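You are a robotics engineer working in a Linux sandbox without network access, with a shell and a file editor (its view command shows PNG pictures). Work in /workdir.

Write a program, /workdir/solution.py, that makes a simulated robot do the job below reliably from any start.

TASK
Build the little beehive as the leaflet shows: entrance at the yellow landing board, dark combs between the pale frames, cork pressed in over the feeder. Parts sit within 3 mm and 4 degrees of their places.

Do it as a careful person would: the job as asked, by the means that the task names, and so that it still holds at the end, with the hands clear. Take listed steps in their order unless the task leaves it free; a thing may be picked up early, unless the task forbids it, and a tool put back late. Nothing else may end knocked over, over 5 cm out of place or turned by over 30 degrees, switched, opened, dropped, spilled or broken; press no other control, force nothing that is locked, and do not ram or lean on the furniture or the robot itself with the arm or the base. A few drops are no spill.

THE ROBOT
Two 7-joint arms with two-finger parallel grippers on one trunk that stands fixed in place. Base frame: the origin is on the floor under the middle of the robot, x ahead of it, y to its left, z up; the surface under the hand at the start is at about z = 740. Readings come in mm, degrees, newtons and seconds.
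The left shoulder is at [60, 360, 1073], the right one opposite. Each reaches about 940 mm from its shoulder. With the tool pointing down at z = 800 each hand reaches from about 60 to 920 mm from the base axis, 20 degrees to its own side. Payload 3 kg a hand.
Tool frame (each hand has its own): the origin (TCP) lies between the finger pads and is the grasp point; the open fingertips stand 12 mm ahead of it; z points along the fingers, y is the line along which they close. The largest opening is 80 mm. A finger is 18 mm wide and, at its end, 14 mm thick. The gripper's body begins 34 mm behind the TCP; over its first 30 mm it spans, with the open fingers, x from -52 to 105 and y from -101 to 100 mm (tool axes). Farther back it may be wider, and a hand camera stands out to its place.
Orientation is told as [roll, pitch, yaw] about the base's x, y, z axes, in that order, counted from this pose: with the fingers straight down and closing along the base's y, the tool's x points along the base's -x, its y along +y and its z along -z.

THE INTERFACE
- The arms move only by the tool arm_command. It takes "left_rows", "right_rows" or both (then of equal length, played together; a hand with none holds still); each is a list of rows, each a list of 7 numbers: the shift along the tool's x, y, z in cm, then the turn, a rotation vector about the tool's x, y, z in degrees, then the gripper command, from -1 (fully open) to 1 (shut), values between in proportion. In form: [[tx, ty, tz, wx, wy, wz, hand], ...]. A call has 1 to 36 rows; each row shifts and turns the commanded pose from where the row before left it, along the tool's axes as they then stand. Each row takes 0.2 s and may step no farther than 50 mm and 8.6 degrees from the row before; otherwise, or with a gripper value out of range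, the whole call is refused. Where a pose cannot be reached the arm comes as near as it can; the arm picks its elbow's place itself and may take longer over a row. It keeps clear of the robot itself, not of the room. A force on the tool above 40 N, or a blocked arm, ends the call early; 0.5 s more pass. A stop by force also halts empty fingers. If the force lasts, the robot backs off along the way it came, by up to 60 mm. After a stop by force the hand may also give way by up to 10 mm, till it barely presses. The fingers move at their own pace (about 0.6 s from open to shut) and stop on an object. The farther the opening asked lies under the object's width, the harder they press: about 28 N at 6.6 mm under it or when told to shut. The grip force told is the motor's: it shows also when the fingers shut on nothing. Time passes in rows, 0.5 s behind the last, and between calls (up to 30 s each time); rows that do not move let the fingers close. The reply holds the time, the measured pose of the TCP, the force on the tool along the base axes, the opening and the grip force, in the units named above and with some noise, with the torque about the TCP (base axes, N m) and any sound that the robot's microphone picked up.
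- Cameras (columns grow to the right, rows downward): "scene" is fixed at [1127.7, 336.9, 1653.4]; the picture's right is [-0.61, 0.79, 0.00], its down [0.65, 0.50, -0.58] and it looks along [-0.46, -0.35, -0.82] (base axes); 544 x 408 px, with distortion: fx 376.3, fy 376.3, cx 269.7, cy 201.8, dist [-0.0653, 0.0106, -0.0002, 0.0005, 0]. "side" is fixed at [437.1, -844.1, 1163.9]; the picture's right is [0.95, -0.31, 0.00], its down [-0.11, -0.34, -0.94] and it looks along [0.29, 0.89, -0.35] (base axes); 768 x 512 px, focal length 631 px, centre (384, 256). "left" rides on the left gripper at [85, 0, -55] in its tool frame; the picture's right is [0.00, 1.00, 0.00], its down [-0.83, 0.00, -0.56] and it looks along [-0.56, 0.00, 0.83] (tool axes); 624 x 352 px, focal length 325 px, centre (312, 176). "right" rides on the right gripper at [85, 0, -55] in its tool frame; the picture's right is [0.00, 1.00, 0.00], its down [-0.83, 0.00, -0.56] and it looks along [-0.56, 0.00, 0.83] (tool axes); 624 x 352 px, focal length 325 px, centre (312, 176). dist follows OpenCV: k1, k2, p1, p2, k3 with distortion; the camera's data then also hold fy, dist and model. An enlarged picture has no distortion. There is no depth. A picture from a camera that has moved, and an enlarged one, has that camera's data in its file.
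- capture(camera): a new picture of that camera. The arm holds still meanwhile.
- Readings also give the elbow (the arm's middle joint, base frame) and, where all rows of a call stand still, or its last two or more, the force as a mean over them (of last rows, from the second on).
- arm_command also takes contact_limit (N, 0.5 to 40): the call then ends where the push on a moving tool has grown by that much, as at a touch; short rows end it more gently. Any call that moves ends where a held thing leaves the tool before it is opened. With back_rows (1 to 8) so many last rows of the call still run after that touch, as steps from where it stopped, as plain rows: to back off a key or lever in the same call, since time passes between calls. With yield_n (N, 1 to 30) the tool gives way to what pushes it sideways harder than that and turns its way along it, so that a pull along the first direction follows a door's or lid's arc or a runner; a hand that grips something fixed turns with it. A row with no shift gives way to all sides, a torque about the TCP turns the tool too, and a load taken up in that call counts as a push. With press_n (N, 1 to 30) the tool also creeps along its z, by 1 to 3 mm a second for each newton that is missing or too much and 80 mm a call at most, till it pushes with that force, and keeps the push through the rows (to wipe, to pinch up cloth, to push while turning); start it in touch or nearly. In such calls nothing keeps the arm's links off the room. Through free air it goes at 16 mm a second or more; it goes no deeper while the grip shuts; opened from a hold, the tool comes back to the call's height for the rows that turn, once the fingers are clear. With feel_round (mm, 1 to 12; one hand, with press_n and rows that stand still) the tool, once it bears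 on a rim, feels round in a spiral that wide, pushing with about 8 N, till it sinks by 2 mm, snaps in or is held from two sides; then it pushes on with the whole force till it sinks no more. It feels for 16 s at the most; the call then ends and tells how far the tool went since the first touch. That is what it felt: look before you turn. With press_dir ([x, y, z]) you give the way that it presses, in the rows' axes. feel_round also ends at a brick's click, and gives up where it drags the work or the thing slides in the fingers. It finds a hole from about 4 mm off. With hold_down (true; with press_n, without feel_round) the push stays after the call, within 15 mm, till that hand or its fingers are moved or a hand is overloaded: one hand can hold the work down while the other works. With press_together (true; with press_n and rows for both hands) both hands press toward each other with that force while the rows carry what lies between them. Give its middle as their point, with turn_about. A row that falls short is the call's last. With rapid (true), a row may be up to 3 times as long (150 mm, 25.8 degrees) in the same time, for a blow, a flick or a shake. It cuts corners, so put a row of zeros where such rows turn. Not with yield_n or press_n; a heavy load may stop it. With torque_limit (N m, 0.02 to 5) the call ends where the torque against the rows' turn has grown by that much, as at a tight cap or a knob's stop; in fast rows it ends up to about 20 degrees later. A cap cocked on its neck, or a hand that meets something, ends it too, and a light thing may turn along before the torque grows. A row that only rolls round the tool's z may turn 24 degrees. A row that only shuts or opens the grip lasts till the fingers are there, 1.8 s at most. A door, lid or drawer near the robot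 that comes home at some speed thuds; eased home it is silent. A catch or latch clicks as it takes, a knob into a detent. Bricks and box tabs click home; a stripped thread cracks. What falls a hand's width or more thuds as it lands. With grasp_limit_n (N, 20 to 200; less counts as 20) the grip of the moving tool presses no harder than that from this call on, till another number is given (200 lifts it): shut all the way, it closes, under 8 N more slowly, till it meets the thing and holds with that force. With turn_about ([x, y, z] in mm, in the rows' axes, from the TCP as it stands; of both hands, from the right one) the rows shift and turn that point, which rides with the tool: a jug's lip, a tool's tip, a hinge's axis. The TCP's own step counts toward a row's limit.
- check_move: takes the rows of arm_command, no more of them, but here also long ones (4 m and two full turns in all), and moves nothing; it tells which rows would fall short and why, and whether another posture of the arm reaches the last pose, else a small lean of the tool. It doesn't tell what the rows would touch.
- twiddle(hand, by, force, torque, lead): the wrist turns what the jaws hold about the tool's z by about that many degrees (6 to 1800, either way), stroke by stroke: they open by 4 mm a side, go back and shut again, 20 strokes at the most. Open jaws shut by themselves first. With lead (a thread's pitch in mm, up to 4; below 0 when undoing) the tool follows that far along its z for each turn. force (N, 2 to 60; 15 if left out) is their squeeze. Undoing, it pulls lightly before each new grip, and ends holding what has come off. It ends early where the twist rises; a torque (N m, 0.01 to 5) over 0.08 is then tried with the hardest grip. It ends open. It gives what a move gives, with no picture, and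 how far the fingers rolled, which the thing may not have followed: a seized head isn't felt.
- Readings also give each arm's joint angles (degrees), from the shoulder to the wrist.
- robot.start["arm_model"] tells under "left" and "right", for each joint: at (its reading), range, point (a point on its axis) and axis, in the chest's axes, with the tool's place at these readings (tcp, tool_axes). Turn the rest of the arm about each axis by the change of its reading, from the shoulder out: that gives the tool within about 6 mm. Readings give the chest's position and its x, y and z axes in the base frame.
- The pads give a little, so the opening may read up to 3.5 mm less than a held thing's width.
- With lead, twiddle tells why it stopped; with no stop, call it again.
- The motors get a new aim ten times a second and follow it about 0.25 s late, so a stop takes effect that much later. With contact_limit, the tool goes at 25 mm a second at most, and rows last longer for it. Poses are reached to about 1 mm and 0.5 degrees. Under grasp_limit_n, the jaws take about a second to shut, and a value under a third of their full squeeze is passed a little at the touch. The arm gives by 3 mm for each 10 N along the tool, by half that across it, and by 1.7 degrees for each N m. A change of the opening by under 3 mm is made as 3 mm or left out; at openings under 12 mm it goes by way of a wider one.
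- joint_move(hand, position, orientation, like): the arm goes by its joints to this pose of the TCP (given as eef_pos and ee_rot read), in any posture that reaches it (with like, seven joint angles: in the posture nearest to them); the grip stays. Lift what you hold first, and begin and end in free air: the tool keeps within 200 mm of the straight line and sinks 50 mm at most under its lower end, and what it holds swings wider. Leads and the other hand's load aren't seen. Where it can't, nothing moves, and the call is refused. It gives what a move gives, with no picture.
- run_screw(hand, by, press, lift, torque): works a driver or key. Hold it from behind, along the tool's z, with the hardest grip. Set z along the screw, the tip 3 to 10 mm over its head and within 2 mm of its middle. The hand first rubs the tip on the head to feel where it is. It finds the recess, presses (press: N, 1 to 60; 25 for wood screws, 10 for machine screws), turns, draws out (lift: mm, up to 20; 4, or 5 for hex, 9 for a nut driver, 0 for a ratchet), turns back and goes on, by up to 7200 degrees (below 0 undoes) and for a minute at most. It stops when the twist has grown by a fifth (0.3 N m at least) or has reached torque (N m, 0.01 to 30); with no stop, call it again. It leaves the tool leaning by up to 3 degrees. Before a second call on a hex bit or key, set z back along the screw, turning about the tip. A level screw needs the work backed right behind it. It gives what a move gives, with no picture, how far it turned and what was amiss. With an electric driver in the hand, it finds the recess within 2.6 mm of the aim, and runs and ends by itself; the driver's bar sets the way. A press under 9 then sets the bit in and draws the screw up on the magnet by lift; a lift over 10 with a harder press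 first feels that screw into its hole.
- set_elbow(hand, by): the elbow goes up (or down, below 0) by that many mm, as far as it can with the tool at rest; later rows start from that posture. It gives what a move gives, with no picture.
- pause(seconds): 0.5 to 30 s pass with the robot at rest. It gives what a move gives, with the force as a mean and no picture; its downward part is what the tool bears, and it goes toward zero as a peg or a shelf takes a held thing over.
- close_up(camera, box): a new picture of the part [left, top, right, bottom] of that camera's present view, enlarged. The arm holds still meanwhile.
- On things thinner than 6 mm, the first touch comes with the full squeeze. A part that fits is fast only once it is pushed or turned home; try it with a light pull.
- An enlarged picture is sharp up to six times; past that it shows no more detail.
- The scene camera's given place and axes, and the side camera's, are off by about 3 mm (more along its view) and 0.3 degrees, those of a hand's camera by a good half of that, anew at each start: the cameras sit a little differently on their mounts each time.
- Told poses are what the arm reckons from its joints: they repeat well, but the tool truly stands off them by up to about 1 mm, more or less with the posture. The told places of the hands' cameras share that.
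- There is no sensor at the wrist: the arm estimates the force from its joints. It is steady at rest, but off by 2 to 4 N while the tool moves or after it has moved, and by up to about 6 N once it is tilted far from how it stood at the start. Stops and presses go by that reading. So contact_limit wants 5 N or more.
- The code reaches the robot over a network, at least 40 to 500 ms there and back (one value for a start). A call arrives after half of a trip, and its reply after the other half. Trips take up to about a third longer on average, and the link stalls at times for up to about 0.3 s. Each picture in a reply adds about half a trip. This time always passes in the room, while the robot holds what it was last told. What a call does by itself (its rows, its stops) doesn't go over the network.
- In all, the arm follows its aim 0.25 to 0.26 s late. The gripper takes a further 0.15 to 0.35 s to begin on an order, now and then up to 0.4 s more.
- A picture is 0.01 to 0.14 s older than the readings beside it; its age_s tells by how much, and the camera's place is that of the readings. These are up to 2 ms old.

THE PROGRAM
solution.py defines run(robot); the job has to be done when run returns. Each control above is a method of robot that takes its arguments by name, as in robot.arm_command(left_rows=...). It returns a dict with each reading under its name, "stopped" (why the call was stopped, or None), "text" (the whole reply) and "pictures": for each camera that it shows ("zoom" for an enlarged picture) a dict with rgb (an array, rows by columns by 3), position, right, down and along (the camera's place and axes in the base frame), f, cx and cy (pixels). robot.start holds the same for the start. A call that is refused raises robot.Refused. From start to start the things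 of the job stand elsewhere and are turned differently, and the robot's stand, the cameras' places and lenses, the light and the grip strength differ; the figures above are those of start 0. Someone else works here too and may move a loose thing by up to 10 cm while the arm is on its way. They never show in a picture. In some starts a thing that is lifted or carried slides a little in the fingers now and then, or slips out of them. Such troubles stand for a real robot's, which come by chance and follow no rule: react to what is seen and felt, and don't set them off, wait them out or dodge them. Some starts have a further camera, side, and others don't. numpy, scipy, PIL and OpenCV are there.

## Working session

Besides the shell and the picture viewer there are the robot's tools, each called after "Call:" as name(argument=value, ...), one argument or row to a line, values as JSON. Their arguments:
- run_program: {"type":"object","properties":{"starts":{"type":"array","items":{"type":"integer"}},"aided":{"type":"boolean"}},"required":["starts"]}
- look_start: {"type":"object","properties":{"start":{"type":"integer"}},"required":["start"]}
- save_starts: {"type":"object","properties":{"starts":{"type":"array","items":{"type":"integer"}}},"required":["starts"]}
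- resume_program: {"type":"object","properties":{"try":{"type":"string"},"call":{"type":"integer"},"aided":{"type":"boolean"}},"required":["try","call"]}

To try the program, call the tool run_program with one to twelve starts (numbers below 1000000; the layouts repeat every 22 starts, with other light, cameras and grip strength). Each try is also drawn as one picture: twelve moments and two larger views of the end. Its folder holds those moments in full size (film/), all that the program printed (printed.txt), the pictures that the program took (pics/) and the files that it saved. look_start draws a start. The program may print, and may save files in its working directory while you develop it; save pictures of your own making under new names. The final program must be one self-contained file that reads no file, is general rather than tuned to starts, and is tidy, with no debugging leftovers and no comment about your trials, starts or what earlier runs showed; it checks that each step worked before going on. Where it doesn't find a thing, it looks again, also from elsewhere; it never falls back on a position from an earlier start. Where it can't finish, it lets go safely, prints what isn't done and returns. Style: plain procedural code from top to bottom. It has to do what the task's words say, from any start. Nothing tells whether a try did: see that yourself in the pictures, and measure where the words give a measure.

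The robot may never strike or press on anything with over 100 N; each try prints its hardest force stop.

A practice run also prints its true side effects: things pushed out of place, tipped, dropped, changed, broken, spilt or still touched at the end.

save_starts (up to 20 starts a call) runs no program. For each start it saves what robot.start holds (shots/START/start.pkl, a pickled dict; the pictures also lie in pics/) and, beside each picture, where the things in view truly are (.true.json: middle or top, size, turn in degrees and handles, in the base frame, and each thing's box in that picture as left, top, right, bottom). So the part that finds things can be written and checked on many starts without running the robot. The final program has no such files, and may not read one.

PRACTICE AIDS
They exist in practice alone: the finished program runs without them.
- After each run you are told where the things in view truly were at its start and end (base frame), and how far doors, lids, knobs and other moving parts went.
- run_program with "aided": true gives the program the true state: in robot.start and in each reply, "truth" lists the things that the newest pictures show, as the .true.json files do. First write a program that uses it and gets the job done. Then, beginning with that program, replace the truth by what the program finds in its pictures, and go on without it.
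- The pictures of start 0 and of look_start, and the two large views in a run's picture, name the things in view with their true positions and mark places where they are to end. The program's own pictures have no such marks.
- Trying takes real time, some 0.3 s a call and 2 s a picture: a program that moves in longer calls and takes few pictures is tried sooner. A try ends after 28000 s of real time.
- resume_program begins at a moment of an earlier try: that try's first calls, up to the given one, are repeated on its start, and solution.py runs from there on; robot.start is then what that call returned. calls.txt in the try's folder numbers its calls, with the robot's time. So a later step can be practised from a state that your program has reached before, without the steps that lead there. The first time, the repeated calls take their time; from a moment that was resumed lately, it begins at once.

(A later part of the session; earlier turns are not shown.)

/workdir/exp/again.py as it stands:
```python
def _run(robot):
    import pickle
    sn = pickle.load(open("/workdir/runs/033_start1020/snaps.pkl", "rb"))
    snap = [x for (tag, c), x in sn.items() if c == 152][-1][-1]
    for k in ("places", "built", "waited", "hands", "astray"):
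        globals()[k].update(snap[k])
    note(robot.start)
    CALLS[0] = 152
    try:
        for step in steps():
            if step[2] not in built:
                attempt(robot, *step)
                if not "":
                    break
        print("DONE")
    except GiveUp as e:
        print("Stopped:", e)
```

Call:
run_program(
  starts=[1023,1024,1025,1026,1027,1028],
  aided=true,
)

```text
start 1023: the program ran to its end; ended at 1576 s after 496 calls; force stops 0; side effects: hive front on the floor; hive back on the floor; picture: runs/036_start1023/film.png
truly, at the start (base frame, mm): hive floor middle [876.0, -15.0, 802.0], turned -84.0 degrees; long wall middle [794.0, 270.0, 802.0], turned 78.0 degrees; long wall middle [845.0, 259.0, 802.0], turned 78.0 degrees; entrance wall middle [695.0, 290.0, 802.0], turned -102.0 degrees; vent wall middle [746.0, 280.0, 802.0], turned -102.0 degrees; foundation frame middle [620.0, -439.0, 794.0], turned -7.0 degrees; comb frame middle [639.0, -291.0, 794.0], turned -7.0 degrees; comb frame middle [645.0, -241.0, 794.0], turned -7.0 degrees; foundation frame middle [626.0, -390.0, 794.0], turned -7.0 degrees; frame feeder middle [632.0, -340.0, 794.0], turned -7.0 degrees; inner cover middle [644.0, 9.0, 757.0], turned -93.0 degrees; hive roof middle [838.0, -332.0, 780.0], turned -90.0 degrees; cork middle [628.0, 254.0, 752.0], turned -81.0 degrees; slotted stand middle [772.0, 275.0, 754.0], turned -102.0 degrees; slotted stand middle [632.0, -340.0, 754.0], turned -7.0 degrees
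truly, at the end (base frame, mm): hive floor middle [688.0, 11.0, 802.0], turned -103.0 degrees; long wall middle [656.0, 531.0, 792.0], turned -90.0 degrees; long wall middle [870.0, 275.0, 802.0], turned 77.0 degrees; entrance wall middle [383.0, 257.0, 4.0], turned -109.0 degrees; vent wall middle [337.0, -36.0, 52.0], turned 50.0 degrees; foundation frame middle [620.0, -439.0, 794.0], turned -7.0 degrees; comb frame middle [639.0, -291.0, 794.0], turned -7.0 degrees; comb frame middle [645.0, -241.0, 794.0], turned -7.0 degrees; foundation frame middle [626.0, -390.0, 794.0], turned -7.0 degrees; frame feeder middle [632.0, -340.0, 794.0], turned -7.0 degrees; inner cover middle [755.0, 534.0, 757.0], turned -86.0 degrees; hive roof middle [838.0, -332.0, 780.0], turned -90.0 degrees; cork middle [580.0, 650.0, 752.0], turned -122.0 degrees
2, entrance wall, vent wall, feeder, comb 1, comb 2, pale frame 1, pale frame 2, cover, cork, roof

start 1024: the program ran to its end; ended at 6486 s after 1804 calls; force stops 0; side effects: hive front on the floor; picture: runs/036_start1024/film.png
truly, at the start (base frame, mm): hive floor middle [858.0, -7.0, 802.0], turned -92.0 degrees; long wall middle [754.0, 282.0, 802.0], turned 93.0 degrees; long wall middle [806.0, 286.0, 802.0], turned 93.0 degrees; entrance wall middle [653.0, 276.0, 802.0], turned -87.0 degrees; vent wall middle [705.0, 279.0, 802.0], turned -87.0 degrees; foundation frame middle [612.0, -356.0, 794.0], turned -5.0 degrees; comb frame middle [623.0, -206.0, 794.0], turned -5.0 degrees; comb frame middle [627.0, -156.0, 794.0], turned -5.0 degrees; foundation frame middle [616.0, -306.0, 794.0], turned -5.0 degrees; frame feeder middle [620.0, -256.0, 794.0], turned -5.0 degrees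; inner cover middle [657.0, -6.0, 757.0], turned -90.0 degrees; hive roof middle [831.0, -289.0, 780.0], turned -84.0 degrees; cork middle [594.0, 198.0, 752.0], turned -85.0 degrees; slotted stand middle [731.0, 281.0, 754.0], turned -87.0 degrees; slotted stand middle [620.0, -256.0, 754.0], turned -5.0 degrees
truly, at the end (base frame, mm): hive floor middle [671.0, 26.0, 802.0], turned -100.0 degrees; long wall middle [606.0, 19.0, 812.0], turned -100.0 degrees; long wall middle [730.0, -3.0, 812.0], turned 80.0 degrees; entrance wall middle [-17.0, 604.0, 4.0], turned -7.0 degrees; vent wall middle [705.0, 279.0, 802.0], turned -87.0 degrees; foundation frame middle [612.0, -356.0, 794.0], turned -5.0 degrees; comb frame middle [623.0, -206.0, 794.0], turned -5.0 degrees; comb frame middle [627.0, -156.0, 794.0], turned -5.0 degrees; foundation frame middle [616.0, -306.0, 794.0], turned -5.0 degrees; frame feeder middle [620.0, -256.0, 794.0], turned -5.0 degrees; inner cover middle [760.0, 540.0, 757.0], turned -90.0 degrees; hive roof middle [831.0, -289.0, 780.0], turned -84.0 degrees; cork middle [594.0, 198.0, 752.0], turned -85.0 degrees
d: entrance wall, vent wall, feeder, comb 1, comb 2, pale frame 1, pale frame 2, cover, cork, roof

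start 1025: the program ran to its end; ended at 850 s after 444 calls; force stops 0; side effects: none; picture: runs/036_start1025/film.png
truly, at the start (base frame, mm): hive floor middle [873.0, 29.0, 802.0], turned -110.0 degrees; long wall middle [773.0, 300.0, 802.0], turned 97.0 degrees; long wall middle [825.0, 306.0, 802.0], turned 97.0 degrees; entrance wall middle [673.0, 288.0, 802.0], turned -83.0 degrees; vent wall middle [725.0, 294.0, 802.0], turned -83.0 degrees; foundation frame middle [622.0, -398.0, 794.0], turned 2.0 degrees; comb frame middle [617.0, -249.0, 794.0], turned 2.0 degrees; comb frame middle [616.0, -199.0, 794.0], turned 2.0 degrees; foundation frame middle [621.0, -349.0, 794.0], turned 2.0 degrees; frame feeder middle [619.0, -299.0, 794.0], turned 2.0 degrees; inner cover middle [652.0, 47.0, 757.0], turned -93.0 degrees; hive roof middle [831.0, -307.0, 780.0], turned -102.0 degrees; cork middle [579.0, 205.0, 752.0], turned -102.0 degrees; slotted stand middle [751.0, 297.0, 754.0], turned -83.0 degrees; slotted stand middle [619.0, -299.0, 754.0], turned 2.0 degrees
truly, at the end (base frame, mm): hive floor middle [670.0, 28.0, 802.0], turned -100.0 degrees; long wall middle [605.0, 19.0, 812.0], turned -100.0 degrees; long wall middle [728.0, -2.0, 812.0], turned 80.0 degrees; entrance wall middle [683.0, 104.0, 812.0], turned -10.0 degrees; vent wall middle [650.0, -86.0, 812.0], turned -10.0 degrees; foundation frame middle [677.0, 72.0, 812.0], turned -9.0 degrees; comb frame middle [667.0, 9.0, 812.0], turned -10.0 degrees; comb frame middle [671.0, 39.0, 812.0], turned -10.0 degrees; foundation frame middle [661.0, -23.0, 812.0], turned -10.0 degrees; frame feeder middle [655.0, -54.0, 812.0], turned -10.0 degrees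; inner cover middle [667.0, 9.0, 876.0], turned -100.0 degrees; hive roof middle [667.0, 7.0, 893.0], turned -100.0 degrees; cork middle [655.0, -54.0, 873.0], turned -95.0 degrees
0.3    0.2    0.1] err [ 0.1  0.2  0.1  0.3  0.2 -0.1] F [ 0.1  0.5 -1.2] w 79.9 
Not fitted: roof

start 1026: the program ran to its end; ended at 1832 s after 650 calls; force stops 0; side effects: none; picture: runs/036_start1026/film.png
truly, at the start (base frame, mm): hive floor middle [831.0, 35.0, 802.0], turned -86.0 degrees; long wall middle [786.0, 274.0, 802.0], turned 88.0 degrees; long wall middle [838.0, 272.0, 802.0], turned 88.0 degrees; entrance wall middle [686.0, 278.0, 802.0], turned -92.0 degrees; vent wall middle [738.0, 276.0, 802.0], turned -92.0 degrees; foundation frame middle [636.0, -357.0, 794.0], turned 5.0 degrees; comb frame middle [622.0, -208.0, 794.0], turned 5.0 degrees; comb frame middle [617.0, -158.0, 794.0], turned 5.0 degrees; foundation frame middle [631.0, -308.0, 794.0], turned 5.0 degrees; frame feeder middle [627.0, -258.0, 794.0], turned 5.0 degrees; inner cover middle [636.0, 31.0, 757.0], turned -88.0 degrees; hive roof middle [844.0, -245.0, 780.0], turned -89.0 degrees; cork middle [563.0, 195.0, 752.0], turned -90.0 degrees; slotted stand middle [627.0, -258.0, 754.0], turned 5.0 degrees; slotted stand middle [764.0, 275.0, 754.0], turned -92.0 degrees
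truly, at the end (base frame, mm): hive floor middle [558.0, -14.0, 802.0], turned -72.0 degrees; long wall middle [504.0, -51.0, 812.0], turned -72.0 degrees; long wall middle [623.0, -12.0, 812.0], turned 108.0 degrees; entrance wall middle [534.0, 59.0, 812.0], turned 18.0 degrees; vent wall middle [594.0, -123.0, 812.0], turned -162.0 degrees; foundation frame middle [636.0, -358.0, 794.0], turned 6.0 degrees; comb frame middle [563.0, -32.0, 812.0], turned 18.0 degrees; comb frame middle [554.0, -1.0, 812.0], turned 18.0 degrees; foundation frame middle [566.0, -58.0, 865.0], turned 10.0 degrees; frame feeder middle [583.0, -92.0, 812.0], turned 18.0 degrees; inner cover middle [760.0, 540.0, 757.0], turned -90.0 degrees; hive roof middle [844.0, -245.0, 780.0], turned -89.0 degrees; cork middle [563.0, 195.0, 752.0], turned -90.0 degrees
.2 -0.3  0.2] F [ 1.   0.7 -0.3] w 79.8 
Not fitted: pale frame 1, pale frame 2, cover, cork, roof

start 1027: the program ran to its end; ended at 1129 s after 461 calls; force stops 0; side effects: none; picture: runs/036_start1027/film.png
truly, at the start (base frame, mm): hive floor middle [835.0, 33.0, 802.0], turned -97.0 degrees; long wall middle [810.0, 290.0, 802.0], turned 105.0 degrees; long wall middle [860.0, 303.0, 802.0], turned 105.0 degrees; entrance wall middle [713.0, 263.0, 802.0], turned -75.0 degrees; vent wall middle [763.0, 277.0, 802.0], turned -75.0 degrees; foundation frame middle [639.0, -435.0, 794.0], turned -2.0 degrees; comb frame middle [645.0, -285.0, 794.0], turned -2.0 degrees; comb frame middle [647.0, -235.0, 794.0], turned -2.0 degrees; foundation frame middle [641.0, -385.0, 794.0], turned -2.0 degrees; frame feeder middle [643.0, -335.0, 794.0], turned -2.0 degrees; inner cover middle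 [642.0, 48.0, 757.0], turned -87.0 degrees; hive roof middle [859.0, -260.0, 780.0], turned -87.0 degrees; cork middle [614.0, 207.0, 752.0], turned -93.0 degrees; slotted stand middle [643.0, -335.0, 754.0], turned -2.0 degrees
truly, at the end (base frame, mm): hive floor middle [668.0, 29.0, 802.0], turned -99.0 degrees; long wall middle [603.0, 20.0, 812.0], turned -99.0 degrees; long wall middle [727.0, -1.0, 812.0], turned 81.0 degrees; entrance wall middle [680.0, 104.0, 812.0], turned -9.0 degrees; vent wall middle [650.0, -85.0, 812.0], turned -9.0 degrees; foundation frame middle [659.0, -22.0, 812.0], turned -9.0 degrees; comb frame middle [665.0, 10.0, 812.0], turned -10.0 degrees; comb frame middle [670.0, 41.0, 812.0], turned -9.0 degrees; foundation frame middle [675.0, 73.0, 812.0], turned -9.0 degrees; frame feeder middle [654.0, -54.0, 812.0], turned -9.0 degrees; inner cover middle [664.0, 10.0, 876.0], turned -100.0 degrees; hive roof middle [664.0, 11.0, 893.0], turned -100.0 degrees; cork middle [653.0, -53.0, 873.0], turned -91.0 degrees
1    0.1    0.1] err [-0.7  0.   1.2 -0.1  0.1 -0.1] F [-0.2  0.3 -0.6] w 27.8 
The hive is built.

start 1028: the program ran to its end; ended at 5631 s after 1575 calls; force stops 2, the hardest at 40 N; side effects: hive cork on the floor; picture: runs/036_start1028/film.png
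truly, at the start (base frame, mm): hive floor middle [859.0, -12.0, 802.0], turned -80.0 degrees; long wall middle [773.0, 308.0, 802.0], turned 94.0 degrees; long wall middle [825.0, 311.0, 802.0], turned 94.0 degrees; entrance wall middle [673.0, 301.0, 802.0], turned -86.0 degrees; vent wall middle [725.0, 305.0, 802.0], turned -86.0 degrees; foundation frame middle [630.0, -403.0, 794.0], turned -5.0 degrees; comb frame middle [643.0, -254.0, 794.0], turned -5.0 degrees; comb frame middle [648.0, -204.0, 794.0], turned -5.0 degrees; foundation frame middle [634.0, -354.0, 794.0], turned -5.0 degrees; frame feeder middle [639.0, -304.0, 794.0], turned -5.0 degrees; inner cover middle [652.0, -11.0, 757.0], turned -87.0 degrees; hive roof middle [820.0, -290.0, 780.0], turned -90.0 degrees; cork middle [575.0, 202.0, 752.0], turned -68.0 degrees; slotted stand middle [751.0, 306.0, 754.0], turned -86.0 degrees; slotted stand middle [639.0, -304.0, 754.0], turned -5.0 degrees
truly, at the end (base frame, mm): hive floor middle [663.0, 24.0, 802.0], turned -96.0 degrees; long wall middle [598.0, 12.0, 812.0], turned -96.0 degrees; long wall middle [723.0, -2.0, 812.0], turned 84.0 degrees; entrance wall middle [671.0, 101.0, 812.0], turned -6.0 degrees; vent wall middle [650.0, -90.0, 812.0], turned -6.0 degrees; foundation frame middle [667.0, 69.0, 812.0], turned -6.0 degrees; comb frame middle [661.0, 5.0, 812.0], turned -6.0 degrees; comb frame middle [665.0, 36.0, 812.0], turned -6.0 degrees; foundation frame middle [657.0, -26.0, 812.0], turned -6.0 degrees; frame feeder middle [654.0, -58.0, 812.0], turned -6.0 degrees; inner cover middle [661.0, 6.0, 876.0], turned -96.0 degrees; hive roof middle [820.0, -290.0, 780.0], turned -90.0 degrees; cork middle [566.0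, 213.0, 15.0], turned -83.0 degrees
-0.3    0. ] err [ 0.1  0.3  0.1  0.  -0.3  0. ] F [-1.9 -1.  -1. ] w 79.8 
Not fitted: cork, roof
```

```bash
cd /workdir && ls && wc -l src/*.py && cat build.sh mkexp.sh rec.sh lg.sh again.sh
```

```text
again.sh
build.sh
cols.py
cols2.py
cols3.py
cols4.py
core.py
dev.py
drops.py
exp
fit_floor.py
fit_rest.py
fit_u.py
kin.py
leaf.py
lg.sh
lib0.py
mkexp.sh
mktruth.py
mont.py
mos.py
oldstate.py
ov.py
pics
rec.sh
replay.py
runs
shots
solution.py
solution_main.py
src
src_ctx3
src_ctx4
src_ctx5
src_ctx6
src_ctx7
src_ctx8
start0
tab.py
tile.py
tl.py
tloose.py
tplan.py
truthlib.py
tsearch.py
tsnap.py
tsurvey.py
v
views.py
vt.py
    77 src/1_head.py
   221 src/2_shapes.py
   450 src/3_vision.py
   328 src/4_motion.py
   204 src/5_find.py
   101 src/6_take.py
   354 src/7_recover.py
   348 src/8_steps.py
   104 src/9_dev.py
  2187 total
cat src/[1-9]*.py > solution.py; python3 -c "import solution"
#!/bin/sh
cat src/[1-9]*.py exp/common.py exp/$1.py > solution.py
#!/bin/sh
grep -E "PLAN|INJECT|Setback|RECOVER|Stopped|Traceback|Error|locate|proper|makeshift|ways|slide|nudge|hindrance|neighbour|refused|not back| seat " runs/$1/printed.txt | sed -E 's/(ways [0-9.]*) .*/\1/; s/ +/ /g; s/\. / /g' | awk -v f=${2:-0} '{n=substr($1,2)+0; if (n>=f) on=1; if (on) print}' | grep -v " seat " | cut -c1-${3:-170}
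#!/bin/sh
# lg.sh RUN from to
grep -v " option " runs/$1/printed.txt | sed -E 's/ +/ /g; s/\. / /g; s/ t[0-9.]+ / /; s/\[ /[/g; s/ \]/]/g' | awk -v f=$2 -v t=$3 '{s=$1; if (substr(s,1,1)=="#") n=substr(s,2)+0; if (n>=f && n<=t && NF>0) print}' | cut -c1-${4:-175}
#!/bin/sh
# again.sh RUN CALL [all] : goes on from the snapshot at that call
cat > exp/again.py <<F
def _run(robot):
    import pickle
    sn = pickle.load(open("/workdir/runs/$1/snaps.pkl", "rb"))
    snap = [x for (tag, c), x in sn.items() if c == $2][-1][-1]
    for k in ("places", "built", "waited", "hands", "astray"):
        globals()[k].update(snap[k])
    note(robot.start)
    CALLS[0] = $2
    try:
        for step in steps():
            if step[2] not in built:
                attempt(robot, *step)
                if not "$3":
                    break
        print("DONE")
    except GiveUp as e:
        print("Stopped:", e)
F
sh mkexp.sh again
```

```bash
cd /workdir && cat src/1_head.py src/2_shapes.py
```

```text
"""Builds the little beehive: walls, frames, inner cover, cork and roof, in the leaflet's order.

Parts are found by matching their edges and colours in the hand cameras' pictures. The hive
floor is first drawn near enough for an upright hand to reach all of it.
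Lengths are in mm and angles in degrees; poses are 4 x 4 matrices in the base frame.
"""
import cv2
import numpy as np
from numpy.linalg import inv, norm
from scipy.spatial.transform import Rotation

TABLE = 740.0
TABLE_X, TABLE_Y = (530.0, 1280.0), (-700.0, 700.0)


# ---------------------------------------------------------------- poses

def pose(place=(0, 0, 0), roll=0.0, pitch=0.0, yaw=0.0):
    T = np.eye(4)
    T[:3, :3] = Rotation.from_euler("xyz", [roll, pitch, yaw], degrees=True).as_matrix()
    T[:3, 3] = place
    return T


def shift(x=0.0, y=0.0, z=0.0):
    return pose((x, y, z))


def shifts(steps):
    return twist(np.concatenate([steps, np.zeros_like(steps)], -1))


def turns(rotations):
    return twist(np.concatenate([np.zeros_like(rotations), rotations], -1))


def twist(step):
    """The pose(s) given by a shift and a rotation vector."""
    step = np.asarray(step, float)
    T = np.tile(np.eye(4), step.shape[:-1] + (1, 1))
    T[..., :3, :3] = Rotation.from_rotvec(step[..., 3:].reshape(-1, 3), degrees=True).as_matrix().reshape(*T.shape[:-2], 3, 3)
    T[..., :3, 3] = step[..., :3]
    return T


def untwist(T):
    return np.r_[T[:3, 3], Rotation.from_matrix(T[:3, :3]).as_rotvec(degrees=True)]


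def apart(A, B):
    """The distance and the angle between two poses."""
    step = untwist(inv(A) @ B)
    return norm(step[:3]), norm(step[3:])


def apply(T, points):
    return np.asarray(points, float) @ np.swapaxes(T[..., :3, :3], -1, -2) + (
        T[..., None, :3, 3] if T.ndim > 2 else T[:3, 3])


def heading(T):
    """How far a pose is turned about the vertical."""
    return np.degrees(np.arctan2(T[..., 1, 0] - T[..., 0, 1], T[..., 0, 0] + T[..., 1, 1]))


def angle_of(cosine):
    return np.degrees(np.arccos(np.clip(cosine, -1, 1)))


def wrap(angle, middle=0.0):
    return (angle - middle + 180) % 360 - 180 + middle


def grid(*axes):
    return np.stack(np.meshgrid(*axes, indexing="ij"), -1).reshape(-1, len(axes)).astype(float)


# ---------------------------------------------------------------- the parts' shapes

WOOD = (125, 105, 82)       # the table's red, green and blue; the parts' colours are given for the same light
BLUE, YELLOW, GREEN, ORANGE = (114, 154, 170), (210, 174, 66), (94, 118, 93), (183, 132, 77)
PALE, WHITE, TAN, CORK = (225, 195, 141), (244, 241, 230), (168, 148, 107), (191, 149, 96)
BROWN, LEMON, SHADED_BLUE, BEECH = (123, 82, 57), (238, 210, 97), (83, 114, 128), (185, 140, 85)
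WAX, HONEY, GREY, STRAW = (190, 160, 68), (128, 82, 44), (70, 70, 67), (211, 178, 87)
LIGHTS = np.array([(1.08, 1.08, 1.1), (0.83, 0.81, 0.79), (0.64, 0.6, 0.57), (0.47, 0.43, 0.39)])     # from bright to shaded


def prism(outline, low, high, axis=2):
    """An outline drawn out along an axis: its edges (top, bottom, sides) and bounding planes."""
    rings = np.zeros((2, len(outline), 3))
    rings[:, :, [k for k in range(3) if k != axis]] = outline
    rings[:, :, axis] = [[low], [high]]
    after = np.roll(rings, -1, axis=1)
    way = np.eye(3)[axis]
    normals = np.cross(after[0] - rings[0], way)
    normals /= norm(normals, axis=1, keepdims=True)
    normals *= np.sign(((rings[0] - rings[0].mean(0)) * normals).sum(1))[:, None]
    planes = np.r_[np.c_[normals, (normals * rings[0]).sum(1)], [[*way, high], [*-way, -low]]]
    return {"top": np.stack([rings[1], after[1]], 1), "bottom": np.stack([rings[0], after[0]], 1),
            "sides": np.stack([rings[0], rings[1]], 1), "planes": planes}


def box(x, y, z):
    return prism([(x[0], y[0]), (x[1], y[0]), (x[1], y[1]), (x[0], y[1])], min(z), max(z))


def both(half):
    return -half, half


def ring(radius, x=0.0, sides=20):
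    angles = np.arange(sides) * 2 * np.pi / sides
    return np.c_[x + radius * np.cos(angles), radius * np.sin(angles)]


def all_edges(pieces):
    return [piece[kind] for piece in pieces for kind in ("top", "bottom", "sides")]


def spots(colour, xs, ys, zs):
    return [(point, colour) for point in grid(xs, ys, zs)]


def painted(colour, *solids):
    return [{**solid, "colour": colour} for solid in solids]


def shape(edges, solids, coloured):
    """Points along the edges with their directions, the convex solids, and spots of known colour that show from above."""
    points, ways = [], []
    for a, b in np.concatenate(edges):
        count = max(1, round(0.8 * norm(b - a) ** 0.72))
        points += [a + (b - a) * (k + 0.5) / count for k in range(count)]
        ways += [(b - a) / norm(b - a)] * count
    corners = [solid["sides"].reshape(-1, 3) for solid in solids]
    return {"points": np.array(points), "ways": np.array(ways), "corners": corners,
            "solids": [solid["planes"] for solid in solids], "paints": np.array([solid["colour"] for solid in solids]),
            "bounds": np.array([np.concatenate(corners).min(0), np.concatenate(corners).max(0)]),
            "spots": np.array([spot for spot, _ in coloured]), "colours": np.array([colour for _, colour in coloured])}


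def floor_shape():
    """Origin under the middle of the box, x away from the landing board."""
    solids = painted(ORANGE, box(both(107), both(77), (9.5, 19))) + painted(YELLOW, box((-145, -107), both(45), (10.5, 18.5)))
    edges = all_edges(solids)
    post = np.array([(0, 0), (24, 0), (24, 5.9), (18, 5.9), (18, 16.1), (24, 16.1),
                     (24, 24), (16.1, 24), (16.1, 18), (5.9, 18), (5.9, 24), (0, 24)])
    cores = np.array([[(0, 18), (0, 18)], [(0, 24), (0, 5.9)], [(0, 5.9), (0, 24)], [(16.1, 24), (16.1, 24)]])
    for sx, sy in grid((-1, 1), (-1, 1)):
        outline = prism(((107, 77) - post) * (sx, sy), 19, 125)
        edges += [outline["top"], outline["sides"]]
        solids += painted(ORANGE, *(box(sx * (107 - x), sy * (77 - y), (0, 125)) for x, y in cores))
    return shape(edges, solids, spots(YELLOW, [-126], [0, -32, 32], [18.5])
                 + spots(ORANGE, [-98, 98], [-68, 68], [125]) + spots(ORANGE, [-70, 0, 70], [-50, 50], [19]))


def long_wall_shape():
    """Origin in the middle of the top edge, as for all walls and frames; the rail is on the +y side."""
    solids = painted(BLUE, box(both(88.5), both(4.5), (-105, 0))) + painted(TAN, box(both(81.6), (4.5, 11.5), (-31, -19)))
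    for k in range(6):
        a, b = max(-81.6, (k - 3) * 32 + 8.7), min(81.6, (k - 2) * 32 - 8.7)
        solids += painted(TAN, prism([(a, -19), (b, -19), (b, -12), (b - 3, -9), (a + 3, -9), (a, -12)], 4.5, 11.5, 1))
    return shape(all_edges(solids), solids, spots(BLUE, [0, -82, -55, -28, 28, 55, 82], [0], [0])
                 + spots(TAN, [-48, -16, 16, 48], [8.5], [-9]) + spots(SHADED_BLUE, [-64, -22, 22, 64], [-4.5], [-22]))


def entrance_wall_shape():
    outline = [(-58.5, 0), (58.5, 0), (58.5, -105), (22, -105), (22, -96), (-22, -96), (-22, -105), (-58.5, -105)]
    solids = painted(YELLOW, box(both(58.5), both(4.5), (-96, 0)), *(box((22 * s, 58.5 * s), both(4.5), (-105, -96)) for s in (-1, 1)))
    return shape(all_edges([prism(outline, -4.5, 4.5, 1)]), solids, spots(YELLOW, [0, -53, -35, -18, 18, 35, 53], [0], [0]))


def vent_wall_shape():
    wall = painted(BLUE, box(both(58.5), both(4.5), (-105, 0)))
    grille = [prism([(-x, -46 - z), (x, -46 - z), (x, z - 46), (-x, z - 46)], -4.55, 4.55, 1) for x, z in ((30, 18), (27, 15))]
    return shape(all_edges(wall) + [piece[face] for piece in grille for face in ("top", "bottom")],
                 wall + painted(GREY, grille[0]), spots(BLUE, [0, -53, -35, -18, 18, 35, 53], [0], [0]))


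def frame_shape(label, filling, half_depth):
    bars = painted(PALE, box(both(60.5), both(8), (-10, 0)), box((44, 50), both(7.8), (-89, -10)),
                   box((-50, -44), both(7.8), (-89, -10)), box(both(44), both(7.8), (-89, -83)))
    mark = painted(label, box(both(20), both(6), (-1, 0.05)))
    return shape(all_edges(bars) + [mark[0]["top"]], bars + mark + painted(filling, box(both(44), both(half_depth), (-83, -10))),
                 spots(label, [0, -14, -7, 7, 14], [0], [0]) + spots(PALE, [-54, -40, -27, 27, 40, 54], [0], [0]))


def feeder_shape():
    solids = painted(WHITE, box((20, 60.5), both(8), (-10, 0)), box((-60.5, -20), both(8), (-10, 0)),
                     box(both(49.5), both(12), (-89, -10)),
                     box(both(24), (8, 11.6), (-10, 0)), box(both(24), (-11.6, -8), (-10, 0)))
    return shape(all_edges(solids), solids, spots(WHITE, [40, 54, 27, -27, -40, -54], [0], [0]))


def cover_shape():
    """Origin under the middle, x toward the hole."""
    plate, plug, hole = box(both(107), both(77), (6, 12)), box(both(82), both(60), (0, 6)), prism(ring(9.5, 64), -0.05, 12.05)
    neck, knob, crown = prism(ring(9), 12, 21), prism(ring(13), 21, 32), prism(ring(11), 32, 34)
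    return shape(all_edges([plate]) + [knob["top"], knob["bottom"], hole["top"]],
                 painted(PALE, plate, plug) + painted(BROWN, neck, knob, crown) + painted(GREY, hole),
                 spots(BROWN, [0], [0], [34]) + spots(PALE, [-98, -35, 35, 98], [-68, 68], [12]) + spots(PALE, [-64], [0, -4, 4], [12]))


def cork_shape():
    head, shaft = prism(ring(15), 12.3, 24), prism(ring(9), 0, 12.3)
    return shape([head["top"], head["bottom"], shaft["bottom"]], painted(CORK, head, shaft), spots(CORK, [0, -8, 8], [0, -8, 8], [25]))


def roof_shape():
    """Origin under the middle, level with the skirt's lower edge, x along the ridge."""
    solids = painted(ORANGE, box(both(123.5), both(8), (63, 81)),
                     prism([(-86.2, 0), (86.2, 0), (86.2, 35.5), (0, 61), (-86.2, 35.5)], -116.4, 116.4, 0))
    solids += painted(GREEN, *(prism([(0, 64.8), (s * 95, 36.9), (s * 95, 33), (0, 61)], -124, 124, 0) for s in (-1, 1)))
    return shape(all_edges(solids), solids, spots(ORANGE, [0, -112, 112], [0], [81]) + spots(GREEN, [-112, 0, 112], [-84, 84], [40]))


def stand_shape(width, length):
    solids = painted(BEECH, box(both(width / 2), both(length / 2), (0, 27)))
    return shape(all_edges(solids), solids, [])


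def table_shape():
    """In the base frame."""
    solids = (painted(STRAW, box(TABLE_X, TABLE_Y, (TABLE - 30, TABLE - 0.1)))
              + painted(WOOD, box(np.add(TABLE_X, (35, -35)), np.add(TABLE_Y, (35, -35)), (TABLE - 1, TABLE))))
    return shape(all_edges(solids), solids, [])


SHAPES = {"floor": floor_shape(), "long wall": long_wall_shape(), "entrance wall": entrance_wall_shape(),
          "vent wall": vent_wall_shape(), "feeder": feeder_shape(), "comb": frame_shape(BROWN, HONEY, 6),
          "pale frame": frame_shape(LEMON, WAX, 2), "cover": cover_shape(), "cork": cork_shape(),
          "roof": roof_shape(), "wall stand": stand_shape(110, 200), "frame stand": stand_shape(80, 244), "table": table_shape()}
STANDS = ["wall stand", "frame stand"]

# How high over the table each part's origin is while the part waits (walls and frames in their stands).
WAITING = {"floor": 0, "cover": 0, "cork": 0, "roof": 0, "long wall": 115, "entrance wall": 115,
           "vent wall": 115, "feeder": 99, "comb": 99, "pale frame": 99}


def kind(name):
    return name.rstrip("12 ")


def shape_of(name):
    return SHAPES[kind(name)]


def hidden(points, eye, solids):
    """Which of the points lie in or behind one of the solids, seen from the eye."""
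    covered = np.zeros(len(points), bool)
    for planes in solids:
        out_point = points @ planes[:, :3].T - planes[:, 3] + 0.15
        out_eye = planes[:, :3] @ eye - planes[:, 3] + 0.15
        cut = out_point / np.where(out_point == out_eye, 1e-9, out_point - out_eye)
        enter = np.where(out_point > 0, np.where(out_eye > 0, 2, cut), 0).max(1)
        leave = np.where((out_point <= 0) & (out_eye > 0), cut, 1).min(1)
        covered |= enter < leave
    return covered


def first_hits(starts, ways, solids):
    """For rays: how far each goes till it meets one of the solids, which that is, and its normal there."""
    lengths, which, normals = np.full(len(ways), np.inf), np.zeros(len(ways), int), np.zeros((len(ways), 3))
    for k, planes in enumerate(solids):
        closing = -ways @ planes[:, :3].T
        cuts = (starts @ planes[:, :3].T - planes[:, 3]) / np.where(closing == 0, 1e-9, closing)
        entries = np.where(closing >= 0, cuts, -np.inf)
        enter, leave = entries.max(1), np.where(closing < 0, cuts, np.inf).min(1)
        hit = (0 < enter) & (enter < np.minimum(leave, lengths))
        lengths[hit], which[hit], normals[hit] = enter[hit], k, planes[entries[hit].argmax(1), :3]
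    return lengths, which, normals


def skin_of(model, dice, count=240):
    """Evenly spread points of a part's surface, their normals, and the solids that they lie on."""
    aims, ways = dice.uniform(*model["bounds"], (9000, 3)), Rotation.random(9000, dice).apply((1, 0, 0))
    lengths, which, normals = first_hits(aims - 400 * ways, ways, model["solids"])
    hit = lengths < np.inf
    points = aims[hit] + (lengths[hit, None] - 400) * ways[hit]
    traits = np.c_[points, 0.1 * np.ptp(model["bounds"], axis=0).max() * normals[hit]]
    chosen, distances = [], np.full(len(points), np.inf)
    for _ in range(count):
        chosen.append(distances.argmax())
        distances = np.minimum(distances, norm(traits - traits[chosen[-1]], axis=1))
    return points[chosen], normals[hit][chosen], which[hit][chosen]


def hand_solids(opening):
    """Fingers, gripper and wrist, in the tool's axes."""
    half = opening / 2 + 0.5
    fingers = [box(both(x), (s * half, s * (half + y)), z) for s in (-1, 1)
               for x, y, z in ((10, 14.5, (-9, 13)), (12, 28, (-36, -9)))]
    return [solid["planes"] for solid in fingers + [box(both(32), both(103), (-115, -34)), box(both(48), both(48), (-340, -115))]]


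CAMERA_SOLIDS = [box((68, 106), both(18), (-88, -50))["planes"], box((30, 80), both(8), (-112, -66))["planes"]]
```

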